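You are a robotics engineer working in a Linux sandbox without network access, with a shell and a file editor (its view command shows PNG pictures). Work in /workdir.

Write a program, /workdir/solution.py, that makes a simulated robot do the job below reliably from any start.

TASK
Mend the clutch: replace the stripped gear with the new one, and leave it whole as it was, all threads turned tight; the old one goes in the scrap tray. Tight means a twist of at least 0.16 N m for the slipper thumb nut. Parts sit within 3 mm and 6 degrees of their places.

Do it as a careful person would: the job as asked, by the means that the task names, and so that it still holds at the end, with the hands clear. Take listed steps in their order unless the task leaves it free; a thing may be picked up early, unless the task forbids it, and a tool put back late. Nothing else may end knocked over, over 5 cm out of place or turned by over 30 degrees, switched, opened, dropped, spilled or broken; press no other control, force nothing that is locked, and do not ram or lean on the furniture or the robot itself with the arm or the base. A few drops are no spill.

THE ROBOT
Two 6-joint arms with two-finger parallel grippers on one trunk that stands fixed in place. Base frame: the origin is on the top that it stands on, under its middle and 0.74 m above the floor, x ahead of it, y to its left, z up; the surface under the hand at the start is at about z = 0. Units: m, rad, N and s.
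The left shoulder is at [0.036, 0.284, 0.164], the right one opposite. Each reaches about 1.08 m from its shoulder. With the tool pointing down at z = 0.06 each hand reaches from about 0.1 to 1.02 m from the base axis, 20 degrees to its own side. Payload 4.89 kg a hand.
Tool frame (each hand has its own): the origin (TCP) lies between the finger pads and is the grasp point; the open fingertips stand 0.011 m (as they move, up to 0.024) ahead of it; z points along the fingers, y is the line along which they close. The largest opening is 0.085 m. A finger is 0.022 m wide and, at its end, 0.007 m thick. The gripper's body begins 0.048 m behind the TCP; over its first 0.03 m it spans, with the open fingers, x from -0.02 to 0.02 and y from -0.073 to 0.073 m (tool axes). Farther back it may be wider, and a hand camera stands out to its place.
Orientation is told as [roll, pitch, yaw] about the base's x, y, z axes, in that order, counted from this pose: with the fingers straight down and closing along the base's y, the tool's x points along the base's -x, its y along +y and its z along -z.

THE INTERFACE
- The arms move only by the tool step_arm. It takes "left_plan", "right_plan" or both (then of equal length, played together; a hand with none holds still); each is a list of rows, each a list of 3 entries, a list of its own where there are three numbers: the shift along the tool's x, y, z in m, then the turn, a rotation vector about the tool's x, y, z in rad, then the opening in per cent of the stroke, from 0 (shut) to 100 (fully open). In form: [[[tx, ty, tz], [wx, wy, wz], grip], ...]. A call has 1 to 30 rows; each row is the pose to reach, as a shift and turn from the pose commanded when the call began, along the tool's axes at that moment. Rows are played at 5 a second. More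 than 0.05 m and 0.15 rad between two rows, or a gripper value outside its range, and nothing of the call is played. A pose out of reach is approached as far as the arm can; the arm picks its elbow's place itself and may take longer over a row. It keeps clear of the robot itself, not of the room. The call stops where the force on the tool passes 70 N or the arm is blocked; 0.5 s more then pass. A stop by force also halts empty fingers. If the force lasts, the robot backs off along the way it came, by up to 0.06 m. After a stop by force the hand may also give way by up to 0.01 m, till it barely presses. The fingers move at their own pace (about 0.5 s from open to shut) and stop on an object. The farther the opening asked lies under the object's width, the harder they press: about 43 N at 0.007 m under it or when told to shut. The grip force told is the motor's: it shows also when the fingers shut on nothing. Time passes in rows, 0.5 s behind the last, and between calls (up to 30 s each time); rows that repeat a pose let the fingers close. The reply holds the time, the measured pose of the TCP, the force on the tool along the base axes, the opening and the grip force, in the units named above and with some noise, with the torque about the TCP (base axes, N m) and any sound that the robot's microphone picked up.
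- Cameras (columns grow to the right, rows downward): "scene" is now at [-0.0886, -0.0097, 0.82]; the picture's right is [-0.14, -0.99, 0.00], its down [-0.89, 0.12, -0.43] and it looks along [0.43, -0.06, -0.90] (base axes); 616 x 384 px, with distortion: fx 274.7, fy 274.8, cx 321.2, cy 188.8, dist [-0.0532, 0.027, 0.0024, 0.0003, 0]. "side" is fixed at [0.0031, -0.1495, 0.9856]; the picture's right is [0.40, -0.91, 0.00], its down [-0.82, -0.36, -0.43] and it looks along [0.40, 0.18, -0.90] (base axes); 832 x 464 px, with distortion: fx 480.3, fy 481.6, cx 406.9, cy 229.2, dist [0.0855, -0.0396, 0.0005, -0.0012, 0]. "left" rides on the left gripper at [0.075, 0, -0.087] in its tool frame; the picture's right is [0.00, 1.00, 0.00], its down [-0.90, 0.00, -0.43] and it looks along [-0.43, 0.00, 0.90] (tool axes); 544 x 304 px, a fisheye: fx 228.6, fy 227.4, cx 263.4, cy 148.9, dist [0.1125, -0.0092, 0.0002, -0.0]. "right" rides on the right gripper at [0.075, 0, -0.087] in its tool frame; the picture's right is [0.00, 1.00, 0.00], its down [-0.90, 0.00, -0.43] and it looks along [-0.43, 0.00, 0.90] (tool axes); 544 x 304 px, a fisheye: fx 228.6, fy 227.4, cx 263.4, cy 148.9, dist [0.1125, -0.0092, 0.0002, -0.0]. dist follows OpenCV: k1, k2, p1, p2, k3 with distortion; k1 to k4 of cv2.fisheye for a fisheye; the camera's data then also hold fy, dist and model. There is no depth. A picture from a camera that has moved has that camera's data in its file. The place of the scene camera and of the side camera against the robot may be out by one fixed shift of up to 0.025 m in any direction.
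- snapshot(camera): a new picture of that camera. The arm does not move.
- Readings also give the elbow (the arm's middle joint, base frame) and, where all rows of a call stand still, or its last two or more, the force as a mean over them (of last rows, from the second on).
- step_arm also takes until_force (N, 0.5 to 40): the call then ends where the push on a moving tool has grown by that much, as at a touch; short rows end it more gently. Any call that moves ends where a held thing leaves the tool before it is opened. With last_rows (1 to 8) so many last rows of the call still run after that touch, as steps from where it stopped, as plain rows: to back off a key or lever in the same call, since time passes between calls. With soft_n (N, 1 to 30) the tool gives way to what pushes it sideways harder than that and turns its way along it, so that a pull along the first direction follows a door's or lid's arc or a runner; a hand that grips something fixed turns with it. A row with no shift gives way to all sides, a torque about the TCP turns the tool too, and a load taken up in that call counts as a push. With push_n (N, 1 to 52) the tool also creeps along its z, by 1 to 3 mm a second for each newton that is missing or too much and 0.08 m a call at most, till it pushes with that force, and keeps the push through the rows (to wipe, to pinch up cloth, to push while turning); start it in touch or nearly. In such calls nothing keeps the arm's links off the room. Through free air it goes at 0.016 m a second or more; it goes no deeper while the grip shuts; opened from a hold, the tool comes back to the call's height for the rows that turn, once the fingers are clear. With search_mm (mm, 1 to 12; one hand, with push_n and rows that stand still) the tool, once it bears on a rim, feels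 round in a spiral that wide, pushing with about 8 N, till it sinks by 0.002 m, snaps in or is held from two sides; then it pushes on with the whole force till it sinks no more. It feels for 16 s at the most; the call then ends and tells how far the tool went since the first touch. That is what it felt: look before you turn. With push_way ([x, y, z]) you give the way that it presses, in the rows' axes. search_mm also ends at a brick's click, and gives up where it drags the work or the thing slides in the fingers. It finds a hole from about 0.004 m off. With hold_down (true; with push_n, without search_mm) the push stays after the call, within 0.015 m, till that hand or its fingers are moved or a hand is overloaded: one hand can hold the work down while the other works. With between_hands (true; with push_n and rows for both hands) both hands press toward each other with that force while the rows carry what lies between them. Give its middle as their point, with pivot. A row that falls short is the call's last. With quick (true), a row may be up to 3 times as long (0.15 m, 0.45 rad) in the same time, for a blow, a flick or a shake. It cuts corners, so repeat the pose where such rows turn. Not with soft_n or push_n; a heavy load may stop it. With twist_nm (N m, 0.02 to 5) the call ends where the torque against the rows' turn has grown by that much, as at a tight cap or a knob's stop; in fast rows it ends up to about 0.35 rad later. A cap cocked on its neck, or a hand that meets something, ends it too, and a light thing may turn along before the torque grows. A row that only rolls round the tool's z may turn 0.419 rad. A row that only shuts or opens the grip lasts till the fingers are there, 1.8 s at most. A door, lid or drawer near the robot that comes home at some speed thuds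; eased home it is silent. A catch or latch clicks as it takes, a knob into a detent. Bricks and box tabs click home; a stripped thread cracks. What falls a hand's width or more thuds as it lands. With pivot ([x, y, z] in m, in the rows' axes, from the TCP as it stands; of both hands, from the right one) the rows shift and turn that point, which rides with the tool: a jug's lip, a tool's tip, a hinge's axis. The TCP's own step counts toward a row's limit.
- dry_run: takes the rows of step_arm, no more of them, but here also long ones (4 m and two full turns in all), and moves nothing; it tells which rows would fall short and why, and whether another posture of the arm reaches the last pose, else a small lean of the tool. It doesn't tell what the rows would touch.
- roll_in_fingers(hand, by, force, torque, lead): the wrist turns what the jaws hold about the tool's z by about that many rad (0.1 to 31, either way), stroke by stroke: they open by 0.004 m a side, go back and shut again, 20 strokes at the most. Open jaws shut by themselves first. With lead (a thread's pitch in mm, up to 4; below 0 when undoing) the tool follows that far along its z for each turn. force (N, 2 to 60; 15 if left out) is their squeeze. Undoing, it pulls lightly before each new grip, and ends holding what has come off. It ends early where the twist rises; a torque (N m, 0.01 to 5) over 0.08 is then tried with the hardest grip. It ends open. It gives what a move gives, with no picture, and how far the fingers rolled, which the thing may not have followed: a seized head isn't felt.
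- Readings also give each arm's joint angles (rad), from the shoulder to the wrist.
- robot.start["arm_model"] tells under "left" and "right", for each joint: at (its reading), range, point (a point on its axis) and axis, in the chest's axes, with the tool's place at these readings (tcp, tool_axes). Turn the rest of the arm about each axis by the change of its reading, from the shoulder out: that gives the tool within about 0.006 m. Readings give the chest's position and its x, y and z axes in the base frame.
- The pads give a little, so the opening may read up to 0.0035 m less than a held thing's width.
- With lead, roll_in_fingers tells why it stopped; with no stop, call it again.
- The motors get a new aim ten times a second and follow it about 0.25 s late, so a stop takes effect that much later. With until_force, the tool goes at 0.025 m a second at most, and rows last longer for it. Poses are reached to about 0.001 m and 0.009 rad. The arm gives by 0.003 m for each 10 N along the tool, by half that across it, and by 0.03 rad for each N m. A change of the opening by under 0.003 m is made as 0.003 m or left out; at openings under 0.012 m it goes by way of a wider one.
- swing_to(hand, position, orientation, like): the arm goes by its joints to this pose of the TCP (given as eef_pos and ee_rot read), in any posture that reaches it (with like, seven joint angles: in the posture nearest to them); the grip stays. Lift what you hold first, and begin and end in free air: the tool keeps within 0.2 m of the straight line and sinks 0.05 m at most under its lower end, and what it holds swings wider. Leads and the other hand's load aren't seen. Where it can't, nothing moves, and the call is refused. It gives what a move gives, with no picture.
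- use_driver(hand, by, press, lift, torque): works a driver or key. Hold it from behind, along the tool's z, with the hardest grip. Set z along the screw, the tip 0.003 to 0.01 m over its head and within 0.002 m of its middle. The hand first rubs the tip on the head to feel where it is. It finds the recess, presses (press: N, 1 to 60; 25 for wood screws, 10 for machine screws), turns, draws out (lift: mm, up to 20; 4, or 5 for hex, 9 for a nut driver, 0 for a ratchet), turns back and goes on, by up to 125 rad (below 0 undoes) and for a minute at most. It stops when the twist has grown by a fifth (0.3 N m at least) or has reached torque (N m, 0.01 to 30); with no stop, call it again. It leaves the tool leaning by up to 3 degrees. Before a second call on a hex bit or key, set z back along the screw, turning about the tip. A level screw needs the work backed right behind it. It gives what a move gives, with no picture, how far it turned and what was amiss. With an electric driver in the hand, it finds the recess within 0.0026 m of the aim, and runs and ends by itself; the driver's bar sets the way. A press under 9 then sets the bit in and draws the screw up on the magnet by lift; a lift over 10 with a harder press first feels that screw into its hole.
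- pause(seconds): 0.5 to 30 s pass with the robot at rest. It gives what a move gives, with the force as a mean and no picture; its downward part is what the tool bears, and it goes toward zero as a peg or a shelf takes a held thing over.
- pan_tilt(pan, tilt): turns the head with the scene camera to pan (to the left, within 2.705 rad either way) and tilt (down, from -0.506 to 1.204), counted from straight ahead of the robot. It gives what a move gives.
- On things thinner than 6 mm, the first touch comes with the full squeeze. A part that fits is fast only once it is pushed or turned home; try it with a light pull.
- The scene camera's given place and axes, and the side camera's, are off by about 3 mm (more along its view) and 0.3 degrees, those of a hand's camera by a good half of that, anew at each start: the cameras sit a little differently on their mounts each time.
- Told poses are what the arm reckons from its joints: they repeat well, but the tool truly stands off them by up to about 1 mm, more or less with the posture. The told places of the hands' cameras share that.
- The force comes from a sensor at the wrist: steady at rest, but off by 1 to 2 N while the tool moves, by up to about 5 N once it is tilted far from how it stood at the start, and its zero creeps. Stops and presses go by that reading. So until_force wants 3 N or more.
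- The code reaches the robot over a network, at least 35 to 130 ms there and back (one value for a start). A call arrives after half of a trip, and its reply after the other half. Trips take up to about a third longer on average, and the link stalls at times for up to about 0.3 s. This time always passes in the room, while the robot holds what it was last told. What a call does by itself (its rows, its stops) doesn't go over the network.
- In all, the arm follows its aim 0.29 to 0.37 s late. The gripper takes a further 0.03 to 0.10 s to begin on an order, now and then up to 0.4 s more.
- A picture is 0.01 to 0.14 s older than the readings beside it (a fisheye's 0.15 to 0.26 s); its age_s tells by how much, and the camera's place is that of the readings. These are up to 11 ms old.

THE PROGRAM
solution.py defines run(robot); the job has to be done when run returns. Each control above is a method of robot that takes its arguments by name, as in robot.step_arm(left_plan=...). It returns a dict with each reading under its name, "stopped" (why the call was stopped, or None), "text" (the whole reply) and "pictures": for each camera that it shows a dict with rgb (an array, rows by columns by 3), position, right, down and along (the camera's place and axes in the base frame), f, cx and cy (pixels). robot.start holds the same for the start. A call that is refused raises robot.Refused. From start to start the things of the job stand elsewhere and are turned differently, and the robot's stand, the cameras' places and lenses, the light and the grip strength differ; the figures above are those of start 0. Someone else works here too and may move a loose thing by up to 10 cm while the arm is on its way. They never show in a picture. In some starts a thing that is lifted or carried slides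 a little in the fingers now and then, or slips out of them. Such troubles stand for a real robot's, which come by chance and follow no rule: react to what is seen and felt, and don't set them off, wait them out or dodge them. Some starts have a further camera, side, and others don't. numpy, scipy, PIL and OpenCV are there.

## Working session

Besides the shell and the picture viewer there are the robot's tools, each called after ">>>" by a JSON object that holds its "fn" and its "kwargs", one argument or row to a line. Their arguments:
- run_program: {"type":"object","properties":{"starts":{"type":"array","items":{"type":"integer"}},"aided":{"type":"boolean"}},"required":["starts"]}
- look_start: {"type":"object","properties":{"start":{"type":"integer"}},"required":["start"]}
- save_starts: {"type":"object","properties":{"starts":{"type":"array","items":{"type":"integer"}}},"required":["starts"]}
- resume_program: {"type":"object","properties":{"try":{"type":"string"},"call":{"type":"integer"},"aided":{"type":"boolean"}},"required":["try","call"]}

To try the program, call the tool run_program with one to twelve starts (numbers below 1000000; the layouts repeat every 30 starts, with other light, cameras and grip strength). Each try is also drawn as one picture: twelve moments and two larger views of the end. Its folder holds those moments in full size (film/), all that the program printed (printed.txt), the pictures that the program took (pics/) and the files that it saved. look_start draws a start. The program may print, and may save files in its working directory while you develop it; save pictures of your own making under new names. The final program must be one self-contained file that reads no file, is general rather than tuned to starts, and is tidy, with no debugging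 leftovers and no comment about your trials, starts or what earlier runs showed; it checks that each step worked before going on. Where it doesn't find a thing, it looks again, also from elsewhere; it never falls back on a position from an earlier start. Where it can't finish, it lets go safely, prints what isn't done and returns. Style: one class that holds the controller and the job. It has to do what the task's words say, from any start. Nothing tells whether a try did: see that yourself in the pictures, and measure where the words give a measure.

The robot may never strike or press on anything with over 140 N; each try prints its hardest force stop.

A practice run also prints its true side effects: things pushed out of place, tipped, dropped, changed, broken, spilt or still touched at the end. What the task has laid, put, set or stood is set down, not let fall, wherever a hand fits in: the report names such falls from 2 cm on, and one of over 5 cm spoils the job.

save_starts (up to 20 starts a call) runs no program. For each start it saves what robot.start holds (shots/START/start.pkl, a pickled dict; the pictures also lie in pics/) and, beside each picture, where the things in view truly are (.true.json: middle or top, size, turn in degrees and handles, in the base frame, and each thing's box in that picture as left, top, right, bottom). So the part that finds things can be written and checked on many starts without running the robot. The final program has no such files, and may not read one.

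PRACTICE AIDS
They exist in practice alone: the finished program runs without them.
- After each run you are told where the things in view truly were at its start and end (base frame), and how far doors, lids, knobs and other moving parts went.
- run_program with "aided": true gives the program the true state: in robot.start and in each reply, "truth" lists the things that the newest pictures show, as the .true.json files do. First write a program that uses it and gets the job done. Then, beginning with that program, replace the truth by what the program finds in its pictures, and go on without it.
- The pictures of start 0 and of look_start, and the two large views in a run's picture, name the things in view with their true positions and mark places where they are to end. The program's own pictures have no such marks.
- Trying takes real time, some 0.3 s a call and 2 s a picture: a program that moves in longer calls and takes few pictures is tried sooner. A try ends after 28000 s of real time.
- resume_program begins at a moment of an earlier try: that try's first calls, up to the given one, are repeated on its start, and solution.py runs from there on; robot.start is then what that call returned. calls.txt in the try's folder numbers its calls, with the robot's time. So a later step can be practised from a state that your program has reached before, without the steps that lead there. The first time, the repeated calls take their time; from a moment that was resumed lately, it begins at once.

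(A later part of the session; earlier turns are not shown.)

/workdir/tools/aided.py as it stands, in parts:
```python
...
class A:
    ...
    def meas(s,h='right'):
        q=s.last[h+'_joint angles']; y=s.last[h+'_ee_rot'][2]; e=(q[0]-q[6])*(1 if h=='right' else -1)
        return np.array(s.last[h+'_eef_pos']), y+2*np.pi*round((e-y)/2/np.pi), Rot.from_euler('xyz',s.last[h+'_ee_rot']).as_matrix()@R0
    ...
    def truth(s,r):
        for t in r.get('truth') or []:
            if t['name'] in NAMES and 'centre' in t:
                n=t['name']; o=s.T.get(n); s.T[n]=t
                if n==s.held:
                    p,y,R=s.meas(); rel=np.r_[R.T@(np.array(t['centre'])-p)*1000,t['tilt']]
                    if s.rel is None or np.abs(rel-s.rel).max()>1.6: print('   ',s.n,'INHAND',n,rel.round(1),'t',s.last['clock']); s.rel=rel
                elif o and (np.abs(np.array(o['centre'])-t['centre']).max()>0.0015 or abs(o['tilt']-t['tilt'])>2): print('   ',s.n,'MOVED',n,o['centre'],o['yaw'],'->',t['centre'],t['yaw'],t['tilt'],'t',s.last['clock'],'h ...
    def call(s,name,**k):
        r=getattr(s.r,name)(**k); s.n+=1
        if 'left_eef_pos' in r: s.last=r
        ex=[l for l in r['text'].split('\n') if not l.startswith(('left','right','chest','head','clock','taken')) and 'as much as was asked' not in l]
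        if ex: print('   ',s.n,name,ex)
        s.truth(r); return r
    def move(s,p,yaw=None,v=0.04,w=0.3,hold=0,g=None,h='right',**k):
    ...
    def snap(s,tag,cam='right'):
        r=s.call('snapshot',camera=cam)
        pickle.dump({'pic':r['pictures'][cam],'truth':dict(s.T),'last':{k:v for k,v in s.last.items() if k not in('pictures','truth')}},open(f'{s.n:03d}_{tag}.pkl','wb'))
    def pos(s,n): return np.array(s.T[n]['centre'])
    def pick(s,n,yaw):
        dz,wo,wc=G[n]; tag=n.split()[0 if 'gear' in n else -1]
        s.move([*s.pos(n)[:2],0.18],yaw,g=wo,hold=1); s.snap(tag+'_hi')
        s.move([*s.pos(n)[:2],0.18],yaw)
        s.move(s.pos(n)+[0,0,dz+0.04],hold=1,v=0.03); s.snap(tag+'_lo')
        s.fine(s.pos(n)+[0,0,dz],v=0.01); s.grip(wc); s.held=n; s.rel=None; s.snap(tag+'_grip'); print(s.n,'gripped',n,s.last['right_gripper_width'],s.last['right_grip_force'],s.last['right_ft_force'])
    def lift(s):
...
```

>>> {"fn": "run_program", "kwargs": {
  "starts": [1,9,10,13,18,19],
  "aided": true
}}

```text
start 1: the program ran to its end; ended at 569 s after 194 calls; force stops 0; side effects: none; picture: runs/014_start1/film.png
truly, at the start (base frame, m): new gear middle [0.281, 0.189, 0.02], turned -84.0 degrees; pressure plate middle [0.24, 0.05, 0.093], turned -90.0 degrees; slipper coil middle [0.24, 0.05, 0.107], turned -90.0 degrees; slipper thumb nut middle [0.24, 0.05, 0.121], turned -90.0 degrees; stripped gear middle [0.24, 0.05, 0.083], turned -90.0 degrees; scrap tray top [0.332, -0.12, 0.004], turned -90.0 degrees; leaflet middle [0.569, 0.096, 0.133], turned -87.0 degrees; buggy wheel middle [0.6, -0.27, 0.013], turned 90.0 degrees; rod end middle [0.323, 0.355, 0.027], turned -90.0 degrees; short green coil middle [0.323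, 0.409, 0.042], turned -90.0 degrees; gear board middle [0.324, 0.193, 0.011], turned -84.0 degrees; leaflet middle [0.519, 0.56, 0.133], turned -90.0 degrees; buggy wheel middle [0.615, -0.35, 0.013], turned 115.0 degrees; scrap tray middle [0.332, -0.12, 0.012], turned -90.0 degrees; buggy wheel middle [0.53, -0.38, 0.013], turned 165.0 degrees; spring cup middle [0.251, 0.355, 0.019], turned -90.0 degrees
truly, at the end (base frame, m): new gear middle [0.24, 0.05, 0.083], turned -84.0 degrees; pressure plate middle [0.24, 0.05, 0.093], turned -90.0 degrees; slipper coil middle [0.241, 0.051, 0.107], turned -89.0 degrees; slipper thumb nut middle [0.24, 0.05, 0.121], turned -92.0 degrees; stripped gear middle [0.332, -0.12, 0.008], turned -90.0 degrees; scrap tray top [0.332, -0.12, 0.004], turned -90.0 degrees; gear board middle [0.325, 0.193, 0.011], turned -84.0 degrees; scrap tray middle [0.332, -0.12, 0.012], turned -90.0 degrees; clutch board middle [0.205, -0.155, 0.011], turned -90.0 degrees; leaflet middle [0.569, 0.096, 0.133], turned -87.0 degrees; spring cup middle [0.251, 0.355, 0.019], turned -90.0 degrees; rod end middle [0.323, 0.355, 0.027], turned -90.0 degrees; peg board middle [0.285, 0.382, 0.01], turned -90.0 degrees; short green coil middle [0.323, 0.409, 0.042], turned -90.0 degrees; preload collar middle [0.251, 0.409, 0.013], turned -90.0 degrees

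start 9: the program ran to its end; ended at 566 s after 192 calls; force stops 0; side effects: none; picture: runs/014_start9/film.png
truly, at the start (base frame, m): new gear middle [0.165, 0.215, 0.02], turned -107.0 degrees; pressure plate middle [0.19, 0.05, 0.093], turned -90.0 degrees; slipper coil middle [0.19, 0.05, 0.107], turned -90.0 degrees; slipper thumb nut middle [0.19, 0.05, 0.121], turned -90.0 degrees; stripped gear middle [0.19, 0.05, 0.083], turned -90.0 degrees; scrap tray top [0.282, -0.12, 0.004], turned -90.0 degrees; leaflet middle [0.525, 0.02, 0.133], turned -90.0 degrees; leaflet middle [0.469, 0.56, 0.133], turned -90.0 degrees; short green coil middle [0.273, 0.409, 0.042], turned -90.0 degrees; rod end middle [0.273, 0.355, 0.027], turned -90.0 degrees; peg board middle [0.235, 0.382, 0.01], turned -90.0 degrees; spring cup middle [0.201, 0.355, 0.019], turned -90.0 degrees; scrap tray middle [0.282, -0.12, 0.012], turned -90.0 degrees; preload collar middle [0.201, 0.409, 0.013], turned -90.0 degrees; gear board middle [0.207, 0.202, 0.011], turned -107.0 degrees
truly, at the end (base frame, m): new gear middle [0.19, 0.05, 0.083], turned -107.0 degrees; pressure plate middle [0.19, 0.05, 0.093], turned -90.0 degrees; slipper coil middle [0.19, 0.05, 0.107], turned -91.0 degrees; slipper thumb nut middle [0.19, 0.05, 0.121], turned -92.0 degrees; stripped gear middle [0.282, -0.119, 0.008], turned -90.0 degrees; scrap tray top [0.282, -0.12, 0.004], turned -90.0 degrees; gear board middle [0.207, 0.202, 0.011], turned -107.0 degrees; scrap tray middle [0.282, -0.12, 0.012], turned -90.0 degrees; clutch board middle [0.155, -0.155, 0.011], turned -90.0 degrees; leaflet middle [0.525, 0.02, 0.133], turned -90.0 degrees; spring cup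 middle [0.201, 0.355, 0.019], turned -90.0 degrees; rod end middle [0.273, 0.355, 0.027], turned -90.0 degrees; peg board middle [0.235, 0.382, 0.01], turned -90.0 degrees; short green coil middle [0.273, 0.409, 0.042], turned -90.0 degrees; preload collar middle [0.201, 0.409, 0.013], turned -90.0 degrees

start 10: the program ran to its end; ended at 606 s after 191 calls; force stops 0; side effects: none; picture: runs/014_start10/film.png
truly, at the start (base frame, m): new gear middle [0.065, 0.199, 0.02], turned -74.0 degrees; pressure plate middle [0.19, 0.1, 0.093], turned -90.0 degrees; slipper coil middle [0.19, 0.1, 0.107], turned -90.0 degrees; slipper thumb nut middle [0.19, 0.1, 0.121], turned -90.0 degrees; stripped gear middle [0.19, 0.1, 0.083], turned -90.0 degrees; scrap tray top [0.282, -0.07, 0.004], turned -90.0 degrees; leaflet middle [0.488, 0.065, 0.133], turned -84.0 degrees; leaflet middle [0.469, 0.61, 0.133], turned -90.0 degrees; scrap tray middle [0.282, -0.07, 0.012], turned -90.0 degrees; short green coil middle [0.273, 0.459, 0.042], turned -90.0 degrees; rod end middle [0.273, 0.405, 0.027], turned -90.0 degrees; clutch board middle [0.155, -0.105, 0.011], turned -90.0 degrees; buggy wheel middle [0.55, -0.22, 0.013], turned 90.0 degrees
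truly, at the end (base frame, m): new gear middle [0.19, 0.1, 0.083], turned -74.0 degrees; pressure plate middle [0.19, 0.1, 0.093], turned -90.0 degrees; slipper coil middle [0.19, 0.1, 0.107], turned -90.0 degrees; slipper thumb nut middle [0.19, 0.1, 0.121], turned -92.0 degrees; stripped gear middle [0.282, -0.07, 0.008], turned -90.0 degrees; scrap tray top [0.282, -0.07, 0.004], turned -90.0 degrees; gear board middle [0.107, 0.211, 0.011], turned -74.0 degrees; scrap tray middle [0.282, -0.07, 0.012], turned -90.0 degrees; clutch board middle [0.155, -0.105, 0.011], turned -90.0 degrees; leaflet middle [0.488, 0.065, 0.133], turned -84.0 degrees; spring cup middle [0.201, 0.405, 0.019], turned -90.0 degrees; rod end middle [0.273, 0.405, 0.027], turned -90.0 degrees; peg board middle [0.235, 0.432, 0.01], turned -90.0 degrees; short green coil middle [0.273, 0.459, 0.042], turned -90.0 degrees; preload collar middle [0.201, 0.459, 0.013], turned -90.0 degrees

start 13: the program ran to its end; ended at 571 s after 194 calls; force stops 0; side effects: none; picture: runs/014_start13/film.png
truly, at the start (base frame, m): new gear middle [0.102, 0.257, 0.02], turned -108.0 degrees; pressure plate middle [0.19, 0.05, 0.093], turned -90.0 degrees; slipper thumb nut middle [0.19, 0.05, 0.121], turned -90.0 degrees; stripped gear middle [0.19, 0.05, 0.083], turned -90.0 degrees; scrap tray top [0.282, -0.12, 0.004], turned -90.0 degrees; leaflet middle [0.511, 0.073, 0.133], turned -91.0 degrees; leaflet middle [0.469, 0.56, 0.133], turned -90.0 degrees; buggy wheel middle [0.55, -0.27, 0.013], turned 90.0 degrees; short green coil middle [0.273, 0.409, 0.042], turned -90.0 degrees; rod end middle [0.273, 0.355, 0.027], turned -90.0 degrees; buggy wheel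 middle [0.565, -0.35, 0.013], turned 115.0 degrees; scrap tray middle [0.282, -0.12, 0.012], turned -90.0 degrees; buggy wheel middle [0.48, -0.38, 0.013], turned 165.0 degrees; peg board middle [0.235, 0.382, 0.01], turned -90.0 degrees; spring cup middle [0.201, 0.355, 0.019], turned -90.0 degrees
truly, at the end (base frame, m): new gear middle [0.19, 0.05, 0.083], turned -108.0 degrees; pressure plate middle [0.19, 0.05, 0.093], turned -91.0 degrees; slipper thumb nut middle [0.19, 0.05, 0.121], turned -90.0 degrees; stripped gear middle [0.281, -0.12, 0.008], turned -90.0 degrees; scrap tray top [0.282, -0.12, 0.004], turned -90.0 degrees; scrap tray middle [0.282, -0.12, 0.012], turned -90.0 degrees; gear board middle [0.143, 0.243, 0.011], turned -108.0 degrees; clutch board middle [0.155, -0.155, 0.011], turned -90.0 degrees; leaflet middle [0.511, 0.073, 0.133], turned -91.0 degrees; spring cup middle [0.201, 0.355, 0.019], turned -90.0 degrees; rod end middle [0.273, 0.355, 0.027], turned -90.0 degrees; peg board middle [0.235, 0.382, 0.01], turned -90.0 degrees; short green coil middle [0.273, 0.409, 0.042], turned -90.0 degrees; preload collar middle [0.201, 0.409, 0.013], turned -90.0 degrees

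start 18: the program ran to its end; ended at 592 s after 187 calls; force stops 0; side effects: none; picture: runs/014_start18/film.png
truly, at the start (base frame, m): new gear middle [0.103, 0.104, 0.02], turned -52.0 degrees; pressure plate middle [0.24, 0.05, 0.093], turned -90.0 degrees; slipper coil middle [0.24, 0.05, 0.107], turned -90.0 degrees; slipper thumb nut middle [0.24, 0.05, 0.121], turned -90.0 degrees; stripped gear middle [0.24, 0.05, 0.083], turned -90.0 degrees; scrap tray top [0.332, -0.12, 0.004], turned -90.0 degrees; leaflet middle [0.519, 0.56, 0.133], turned -90.0 degrees; short green coil middle [0.323, 0.409, 0.042], turned -90.0 degrees; rod end middle [0.323, 0.355, 0.027], turned -90.0 degrees; leaflet middle [0.537, 0.087, 0.133], turned -96.0 degrees; buggy wheel middle [0.6, -0.27, 0.013], turned 90.0 degrees; peg board middle [0.285, 0.382, 0.01], turned -90.0 degrees; spring cup middle [0.251, 0.355, 0.019], turned -90.0 degrees; preload collar middle [0.251, 0.409, 0.013], turned -90.0 degrees; buggy wheel middle [0.615, -0.35, 0.013], turned 115.0 degrees; buggy wheel middle [0.53, -0.38, 0.013], turned 165.0 degrees
truly, at the end (base frame, m): new gear middle [0.24, 0.05, 0.083], turned -52.0 degrees; pressure plate middle [0.24, 0.05, 0.093], turned -91.0 degrees; slipper coil middle [0.24, 0.051, 0.107], turned -90.0 degrees; slipper thumb nut middle [0.24, 0.05, 0.121], turned -92.0 degrees; stripped gear middle [0.332, -0.12, 0.008], turned -90.0 degrees; scrap tray top [0.332, -0.12, 0.004], turned -90.0 degrees; gear board middle [0.138, 0.132, 0.011], turned -52.0 degrees; scrap tray middle [0.332, -0.12, 0.012], turned -90.0 degrees; clutch board middle [0.205, -0.155, 0.011], turned -90.0 degrees; leaflet middle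 [0.537, 0.087, 0.133], turned -96.0 degrees; spring cup middle [0.251, 0.355, 0.019], turned -90.0 degrees; rod end middle [0.323, 0.355, 0.027], turned -90.0 degrees; peg board middle [0.285, 0.382, 0.01], turned -90.0 degrees; short green coil middle [0.323, 0.409, 0.042], turned -90.0 degrees; preload collar middle [0.251, 0.409, 0.013], turned -90.0 degrees

start 19: the program ran to its end; ended at 420 s after 190 calls; force stops 0; side effects: none; picture: runs/014_start19/film.png
truly, at the start (base frame, m): new gear middle [0.194, 0.146, 0.02], turned -115.0 degrees; pressure plate middle [0.14, -0.05, 0.093], turned -90.0 degrees; slipper coil middle [0.14, -0.05, 0.107], turned -90.0 degrees; slipper thumb nut middle [0.14, -0.05, 0.121], turned -90.0 degrees; stripped gear middle [0.14, -0.05, 0.083], turned -90.0 degrees; scrap tray top [0.232, -0.22, 0.004], turned -90.0 degrees; leaflet middle [0.464, -0.096, 0.133], turned -94.0 degrees; buggy wheel middle [0.5, -0.37, 0.013], turned 90.0 degrees; buggy wheel middle [0.515, -0.45, 0.013], turned 115.0 degrees; gear board middle [0.234, 0.128, 0.011], turned -115.0 degrees; buggy wheel middle [0.43, -0.48, 0.013], turned 165.0 degrees; rod end middle [0.223, 0.255, 0.027], turned -90.0 degrees
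truly, at the end (base frame, m): new gear middle [0.14, -0.05, 0.083], turned -115.0 degrees; pressure plate middle [0.14, -0.05, 0.093], turned -97.0 degrees; slipper coil middle [0.141, -0.05, 0.107], turned -90.0 degrees; slipper thumb nut middle [0.251, -0.13, 0.012], turned -59.0 degrees; stripped gear middle [0.233, -0.22, 0.008], turned -90.0 degrees; scrap tray top [0.232, -0.22, 0.004], turned -90.0 degrees; scrap tray middle [0.232, -0.22, 0.012], turned -90.0 degrees; gear board middle [0.234, 0.128, 0.011], turned -115.0 degrees; clutch board middle [0.105, -0.255, 0.011], turned -90.0 degrees; leaflet middle [0.464, -0.096, 0.133], turned -94.0 degrees; spring cup middle [0.151, 0.255, 0.019], turned -90.0 degrees; rod end middle [0.223, 0.255, 0.027], turned -90.0 degrees; peg board middle [0.185, 0.282, 0.01], turned -90.0 degrees; short green coil middle [0.223, 0.309, 0.042], turned -90.0 degrees; preload collar middle [0.151, 0.309, 0.013], turned -90.0 degrees
```

```bash
cd /workdir; for R in runs/01[4-9]*; do echo == $R; cat $R/log.txt | tr -s ' ' | cut -c1-260 | grep -v "^END\| put "; done
```

```text
== runs/014_start1
 29 INHAND slipper thumb nut [-0.3 -0.1 19. 0. ] t 36.9
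29 gripped slipper thumb nut 0.0248 26.1 [0.6, 0.9, -0.3]
 30 roll_in_fingers ['fingers rolled: -14.486', 'strokes: 6']
 31 roll_in_fingers ['fingers rolled: -12.566', 'strokes: 5']
 32 roll_in_fingers ['fingers rolled: -12.566', 'strokes: 5', 'stopped: it has come off its thread and is still held']
 51 INHAND slipper coil [ 0.2 0.5 19.3 0. ] t 248.9
51 gripped slipper coil 0.0147 17.4 [0.4, -0.4, 0.4]
 71 INHAND pressure plate [ 0.5 -0.5 23.4 0. ] t 270.8
71 gripped pressure plate 0.0178 19.3 [-2.4, 0.1, 0.8]
 91 INHAND stripped gear [ 0.1 0.1 17.9 0. ] t 293.7
91 gripped stripped gear 0.0511 26.4 [0.1, 0.1, 0.0]
 114 INHAND new gear [ 0.1 0.3 18.3 0. ] t 320.8
114 gripped new gear 0.0508 26.4 [0.0, -0.1, 0.0]
122 enter [0.2402 0.0502 0.1398] [0.2, -0.1, -0.3] [0.24 0.05 0.122]
 135 INHAND pressure plate [ 0.6 -0.6 23. 0. ] t 348.1
135 gripped pressure plate 0.0178 19.7 [0.4, 0.2, 0.4]
143 enter [0.2402 0.0504 0.145 ] [0.5, 0.0, 0.0] [0.24 0.05 0.122]
 156 INHAND slipper coil [-0.2 -0.3 18.8 0. ] t 374.4
156 gripped slipper coil 0.0147 20.4 [0.4, 0.1, 0.1]
164 enter [0.2401 0.0498 0.1411] [0.7, -0.3, 0.3] [0.24 0.05 0.123]
 177 INHAND slipper thumb nut [-0.1 -0.3 18.9 0. ] t 400.0
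177 gripped slipper thumb nut 0.0248 26.2 [0.5, -0.2, 0.1]
187 enter [0.2402 0.0502 0.1459] [0.5, -0.4, 0.6] [0.24 0.05 0.127]
 188 roll_in_fingers ['fingers rolled: 19.024', 'strokes: 7']
 189 roll_in_fingers ['fingers rolled: 15.708', 'strokes: 6']
 190 roll_in_fingers ['fingers rolled: 2.688', 'strokes: 3', 'stopped: the twist at the wrist rose to the torque asked for']
 190 INHAND slipper thumb nut [ 0. 0.2 17. 0. ] t 565.4
== runs/014_start10
 28 INHAND slipper thumb nut [-0.1 -0.1 19.2 0. ] t 39.7
28 gripped slipper thumb nut 0.0249 29.9 [1.0, -1.0, 0.9]
 29 roll_in_fingers ['fingers rolled: -14.678', 'strokes: 7']
 30 roll_in_fingers ['fingers rolled: -12.566', 'strokes: 5']
 31 roll_in_fingers ['fingers rolled: -12.566', 'strokes: 5', 'stopped: it has come off its thread and is still held']
 50 INHAND slipper coil [-0.2 0.5 19.1 0. ] t 267.3
50 gripped slipper coil 0.0148 30.0 [0.4, -0.3, 0.7]
 69 INHAND pressure plate [-0.2 -0. 23.6 0. ] t 291.1
69 gripped pressure plate 0.0179 27.1 [0.1, -0.4, 0.1]
 88 INHAND stripped gear [ 0.1 -0.4 18.5 0. ] t 315.4
88 gripped stripped gear 0.0512 22.8 [0.6, -0.4, 0.8]
 109 INHAND new gear [ 0.1 -0. 18.1 0. ] t 343.0
109 gripped new gear 0.0507 22.1 [0.3, 0.1, 0.3]
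117 enter [0.1895 0.0999 0.1397] [0.2, 0.4, 0.5] [0.189 0.1 0.121]
 132 INHAND pressure plate [ 0.1 0.4 23.5 0. ] t 376.1
132 gripped pressure plate 0.0179 26.0 [1.0, 0.1, 0.8]
141 enter [0.1899 0.0998 0.1455] [0.7, -0.5, 0.6] [0.19 0.099 0.123]
 154 INHAND slipper coil [ 0.1 0.1 19.1 0. ] t 406.7
154 gripped slipper coil 0.0148 29.0 [0.4, 0.4, 0.9]
163 enter [0.1897 0.1 0.1402] [0.0, -0.2, 0.8] [0.19 0.1 0.121]
 176 INHAND slipper thumb nut [ 0.4 -0.3 19.1 0. ] t 435.2
176 gripped slipper thumb nut 0.0249 30.0 [0.1, -0.4, 1.3]
184 enter [0.1898 0.1001 0.1463] [0.0, 0.1, 1.6] [0.19 0.1 0.127]
 185 roll_in_fingers ['fingers rolled: 18.85', 'strokes: 7']
 186 roll_in_fingers ['fingers rolled: 15.708', 'strokes: 6']
 186 INHAND slipper thumb nut [ 0.3 -0.2 17.5 0. ] t 574.6
 187 roll_in_fingers ['fingers rolled: 2.67', 'strokes: 3', 'stopped: the twist at the wrist rose to the torque asked for']
== runs/014_start13
 28 INHAND slipper thumb nut [ 0.1 0. 19. 0. ] t 38.0
28 gripped slipper thumb nut 0.0247 36.4 [-0.8, 0.0, 0.6]
 29 roll_in_fingers ['fingers rolled: -14.661', 'strokes: 6']
 30 roll_in_fingers ['fingers rolled: -15.708', 'strokes: 6']
 31 roll_in_fingers ['fingers rolled: -9.425', 'strokes: 4', 'stopped: it has come off its thread and is still held']
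 31 INHAND slipper thumb nut [ 0.7 -0.5 19.5 2. ] t 225.5
 50 INHAND slipper coil [ 0.1 0. 18.8 0. ] t 247.4
50 gripped slipper coil 0.0148 22.6 [-0.8, -0.7, 0.4]
 70 INHAND pressure plate [ 0.2 0.2 23.3 0. ] t 269.8
70 gripped pressure plate 0.0179 26.9 [-0.5, -0.1, 0.3]
 89 INHAND stripped gear [ 0.1 0.1 18. 0. ] t 292.3
89 gripped stripped gear 0.0513 36.3 [-0.3, -0.8, 0.6]
 112 INHAND new gear [-0.2 -0.3 18. 0. ] t 320.7
112 gripped new gear 0.0509 35.6 [-0.2, -0.8, -0.3]
122 enter [0.1901 0.0501 0.1403] [-0.4, -0.8, -0.1] [0.19 0.05 0.122]
 136 INHAND pressure plate [-0.5 -0. 23.3 0. ] t 352.5
136 gripped pressure plate 0.0179 26.3 [-0.2, -1.1, 0.3]
144 enter [0.1905 0.0495 0.1448] [-0.4, -0.5, 0.3] [0.191 0.05 0.122]
 146 MOVED pressure plate [0.191, 0.05, 0.113] -90.0 -> [0.19, 0.05, 0.093] -91.0 0 t 366.9 hand [0.1906, 0.0495, 0.1361]
 157 INHAND slipper coil [-0.2 0.3 19. 0. ] t 377.5
157 gripped slipper coil 0.0148 27.7 [-0.3, -1.6, 0.6]
166 enter [0.1905 0.0492 0.141 ] [-0.3, -1.0, 0.2] [0.191 0.05 0.122]
 179 INHAND slipper thumb nut [ 0.3 -0.7 19.3 0. ] t 404.7
179 gripped slipper thumb nut 0.0247 36.2 [-0.1, -0.9, -0.1]
187 enter [0.1897 0.05 0.1467] [-0.4, -0.5, 0.6] [0.19 0.05 0.127]
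 188 roll_in_fingers ['fingers rolled: 18.85', 'strokes: 7']
 189 roll_in_fingers ['fingers rolled: 15.708', 'strokes: 6']
 190 roll_in_fingers ['fingers rolled: 2.583', 'strokes: 3', 'stopped: the twist at the wrist rose to the torque asked for']
== runs/014_start18
 28 INHAND slipper thumb nut [ 0.2 0.1 19.7 0. ] t 38.5
28 gripped slipper thumb nut 0.0248 36.9 [-0.6, -0.5, 3.0]
 29 roll_in_fingers ['fingers rolled: -14.486', 'strokes: 6']
 30 roll_in_fingers ['fingers rolled: -12.566', 'strokes: 5']
 31 roll_in_fingers ['fingers rolled: -12.741', 'strokes: 5', 'stopped: it has come off its thread and is still held']
 31 INHAND slipper thumb nut [-0.4 -0.4 19.1 2. ] t 233.4
 50 INHAND slipper coil [ 0.2 0.2 18.9 0. ] t 256.8
50 gripped slipper coil 0.0149 21.9 [-0.4, 0.6, -0.1]
 69 INHAND pressure plate [ 0.2 -0. 22.8 0. ] t 279.7
69 gripped pressure plate 0.018 26.6 [-0.1, 0.3, 0.0]
 88 INHAND stripped gear [ 0.1 0.1 18.4 0. ] t 303.7
88 gripped stripped gear 0.0512 36.0 [-0.7, 0.5, -0.1]
 109 INHAND new gear [ 0.1 0.1 17.8 0. ] t 331.4
109 gripped new gear 0.0508 35.8 [-0.5, 0.5, 0.5]
117 enter [0.24 0.0497 0.1399] [-0.4, 0.0, 0.0] [0.24 0.05 0.122]
 126 MOVED pressure plate [0.34, 0.065, 0.006] -65.0 -> [0.362, 0.142, 0.006] -66.0 0 t 357.6 hand [0.34, 0.0647, 0.0689]
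 127 MOVED pressure plate [0.362, 0.142, 0.006] -66.0 -> [0.364, 0.15, 0.006] -66.0 0 t 357.6 hand [0.34, 0.0647, 0.0689]
 130 INHAND pressure plate [-1.1 -0.5 22.8 0. ] t 362.6
130 gripped pressure plate 0.018 27.0 [-0.4, 0.0, -0.1]
138 enter [0.24 0.0481 0.1448] [-0.2, 0.5, -0.3] [0.24 0.049 0.122]
 151 INHAND slipper coil [-0.1 -0.1 19. 0. ] t 391.2
151 gripped slipper coil 0.0149 28.3 [-0.3, 0.2, 0.4]
159 enter [0.2402 0.0505 0.1409] [-0.5, 0.4, -0.1] [0.24 0.05 0.122]
 172 INHAND slipper thumb nut [-0. 0. 19.1 0. ] t 419.4
172 gripped slipper thumb nut 0.0248 36.2 [-0.3, 0.3, -0.2]
180 enter [0.2401 0.05 0.1462] [-0.4, 0.2, 0.1] [0.24 0.05 0.127]
 181 roll_in_fingers ['fingers rolled: 19.024', 'strokes: 7']
 182 roll_in_fingers ['fingers rolled: 15.708', 'strokes: 6']
 183 roll_in_fingers ['fingers rolled: 2.653', 'strokes: 3', 'stopped: the twist at the wrist rose to the torque asked for']
 183 INHAND slipper thumb nut [-0. -0.2 16.9 0. ] t 587.5
== runs/014_start19
 28 INHAND slipper thumb nut [ 0.4 -0.2 19.1 0. ] t 35.4
28 gripped slipper thumb nut 0.025 41.2 [0.0, 1.1, 0.4]
 29 roll_in_fingers ['fingers rolled: -14.661', 'strokes: 6']
 30 roll_in_fingers ['fingers rolled: -12.566', 'strokes: 5']
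 31 roll_in_fingers ['fingers rolled: -12.566', 'strokes: 5', 'stopped: it has come off its thread and is still held']
 50 INHAND slipper coil [ 0.1 -0.3 19. 0. ] t 246.0
50 gripped slipper coil 0.0148 26.8 [0.0, -0.4, 1.1]
 69 INHAND pressure plate [-0.3 -0.9 23.2 0. ] t 266.5
69 gripped pressure plate 0.0179 31.0 [0.0, 0.0, 0.4]
 88 INHAND stripped gear [-0.3 0.2 18.3 0. ] t 287.8
88 gripped stripped gear 0.0511 37.1 [0.1, 0.5, 0.4]
 109 INHAND new gear [-0.4 -0.2 17.7 0. ] t 312.3
109 gripped new gear 0.0511 36.6 [0.3, 0.4, 0.8]
117 enter [ 0.1402 -0.05 0.1442] [0.3, 0.0, 0.5] [ 0.14 -0.049 0.127]
 118 step_arm ['the right tool went since the first touch: [0.0, -0.0004, -0.0435]', 'stopped in row 3 (right hand): it sank and bears again, or is held from two sides; the commanded pose is now the measured one']
118 search [ 0.1399 -0.0504 0.1006] [ 0.14 -0.05 0.083]
 131 INHAND pressure plate [-1.1 -0.3 23.5 0. ] t 341.5
131 gripped pressure plate 0.0179 28.6 [0.5, 0.6, 0.6]
139 enter [ 0.1399 -0.0499 0.146 ] [0.2, 0.6, 0.4] [ 0.14 -0.049 0.123]
 148 MOVED slipper coil [0.246, -0.081, 0.008] -65.0 -> [0.28, -0.129, 0.008] -65.0 0 t 364.6 hand [0.2463, -0.0808, 0.0666]
 149 MOVED slipper coil [0.28, -0.129, 0.008] -65.0 -> [0.281, -0.131, 0.008] -65.0 0 t 364.6 hand [0.2463, -0.0808, 0.0666]
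 150 MOVED slipper coil [0.281, -0.131, 0.008] -65.0 -> [0.286, -0.138, 0.008] -65.0 0 t 367.8 hand [0.2814, -0.1307, 0.027]
 150 MOVED slipper thumb nut [0.24, -0.125, 0.006] -65.0 -> [0.249, -0.131, 0.013] -96.0 82 t 367.8 hand [0.2814, -0.1307, 0.027]
 151 MOVED slipper thumb nut [0.249, -0.131, 0.013] -96.0 -> [0.25, -0.131, 0.012] -102.0 90 t 369.7 hand [0.2814, -0.1307, 0.027]
 152 INHAND slipper coil [ 8.1 -0.3 19. 1. ] t 369.7
152 gripped slipper coil 0.0148 41.7 [0.0, 0.5, 0.5]
162 enter [ 0.1404 -0.0422 0.1404] [0.3, 0.3, 0.3] [ 0.141 -0.05 0.122]
 175 INHAND slipper thumb nut [-0.2 -1.2 19.1 90. ] t 396.9
175 gripped slipper thumb nut 0.0164 0.1 [-0.2, 0.1, 0.7]
 176 INHAND slipper thumb nut [-0.2 -1.4 39.1 90. ] t 398.6
 177 INHAND slipper thumb nut [ -0. -0.9 167.9 90. ] t 400.3
 179 INHAND slipper thumb nut [ 80.8 -111. 167.5 90. ] t 402.1
 181 INHAND slipper thumb nut [ 160.7 -222. 291.9 90. ] t 406.8
 185 INHAND slipper thumb nut [ 161.6 -221.7 279.2 90. ] t 412.7
185 enter [0.029 0.0306 0.2916] [-0.4, 0.7, 0.6] [ 0.251 -0.13 0.012]
 186 roll_in_fingers ['fingers rolled: 0.0', 'strokes: 0', 'stopped: the jaws are shut, and hold nothing']
== runs/014_start9
 28 INHAND slipper thumb nut [-0.2 -0.1 19.5 0. ] t 36.4
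28 gripped slipper thumb nut 0.0248 32.3 [0.2, 0.2, 0.2]
 29 roll_in_fingers ['fingers rolled: -14.661', 'strokes: 6']
 30 roll_in_fingers ['fingers rolled: -15.708', 'strokes: 6']
 31 roll_in_fingers ['fingers rolled: -9.425', 'strokes: 4', 'stopped: it has come off its thread and is still held']
 51 INHAND slipper coil [ 0. 0. 19.1 0. ] t 246.6
51 gripped slipper coil 0.0148 20.1 [-0.2, 0.5, -0.2]
 71 INHAND pressure plate [-0.2 -0. 23.5 0. ] t 268.7
71 gripped pressure plate 0.018 23.2 [-0.3, 0.2, 0.0]
 90 INHAND stripped gear [-0.1 -0.2 17.9 0. ] t 290.8
90 gripped stripped gear 0.0512 26.3 [-0.3, 0.4, 0.3]
 111 INHAND new gear [ 0.4 0.5 18.3 0. ] t 316.5
111 gripped new gear 0.0508 25.5 [-0.4, 0.0, 0.4]
119 enter [0.1897 0.0502 0.1407] [-0.4, 0.1, -0.6] [0.19 0.05 0.122]
 132 INHAND pressure plate [ 0.2 0.1 22.7 0. ] t 344.6
132 gripped pressure plate 0.018 23.6 [-0.5, 0.4, 0.1]
140 enter [0.1901 0.0498 0.1444] [-0.5, 0.5, -0.1] [0.19 0.05 0.122]
 153 INHAND slipper coil [ 0.4 0.1 19.5 0. ] t 371.7
153 gripped slipper coil 0.0148 25.1 [-0.6, -0.3, 0.2]
162 enter [0.1901 0.0502 0.141 ] [-0.6, 0.2, 0.1] [0.19 0.05 0.122]
 177 INHAND slipper thumb nut [ 0.4 0.7 19. 0. ] t 401.0
177 gripped slipper thumb nut 0.0248 32.2 [-0.5, 0.0, 0.3]
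185 enter [0.1902 0.0495 0.1459] [-0.7, 0.4, 0.5] [0.19 0.05 0.127]
 186 roll_in_fingers ['fingers rolled: 18.85', 'strokes: 7']
 187 roll_in_fingers ['fingers rolled: 15.708', 'strokes: 6']
 188 roll_in_fingers ['fingers rolled: 2.723', 'strokes: 3', 'stopped: the twist at the wrist rose to the torque asked for']
 188 INHAND slipper thumb nut [-0.1 -0. 17. 0. ] t 561.6
```

```bash
cd /workdir
python3 - <<'EOF'
s=open('tools/aided.py').read()
s=s.replace("s.snap(tag+'_lo')\n","s.snap(tag+'_lo'); s.call('pause',seconds=1)\n        if np.linalg.norm(s.pos(n)[:2]-s.meas()[0][:2])>0.004:\n            s.move([*s.meas()[0][:2],0.18]); return s.pick(n,yaw)\n")
s=s.replace("; print(s.n,'gripped'","; (s.n,'gripped'").replace("if s.rel is None or np.abs","if s.rel is None: s.rel=rel\n                    if np.abs").replace("'clock','taken')","'clock','taken','fingers','strokes')")
open('tools/aided.py','w').write(s)
EOF
cp tools/aided.py solution.py; python3 -c "import solution"
```

```text
(no output)
```

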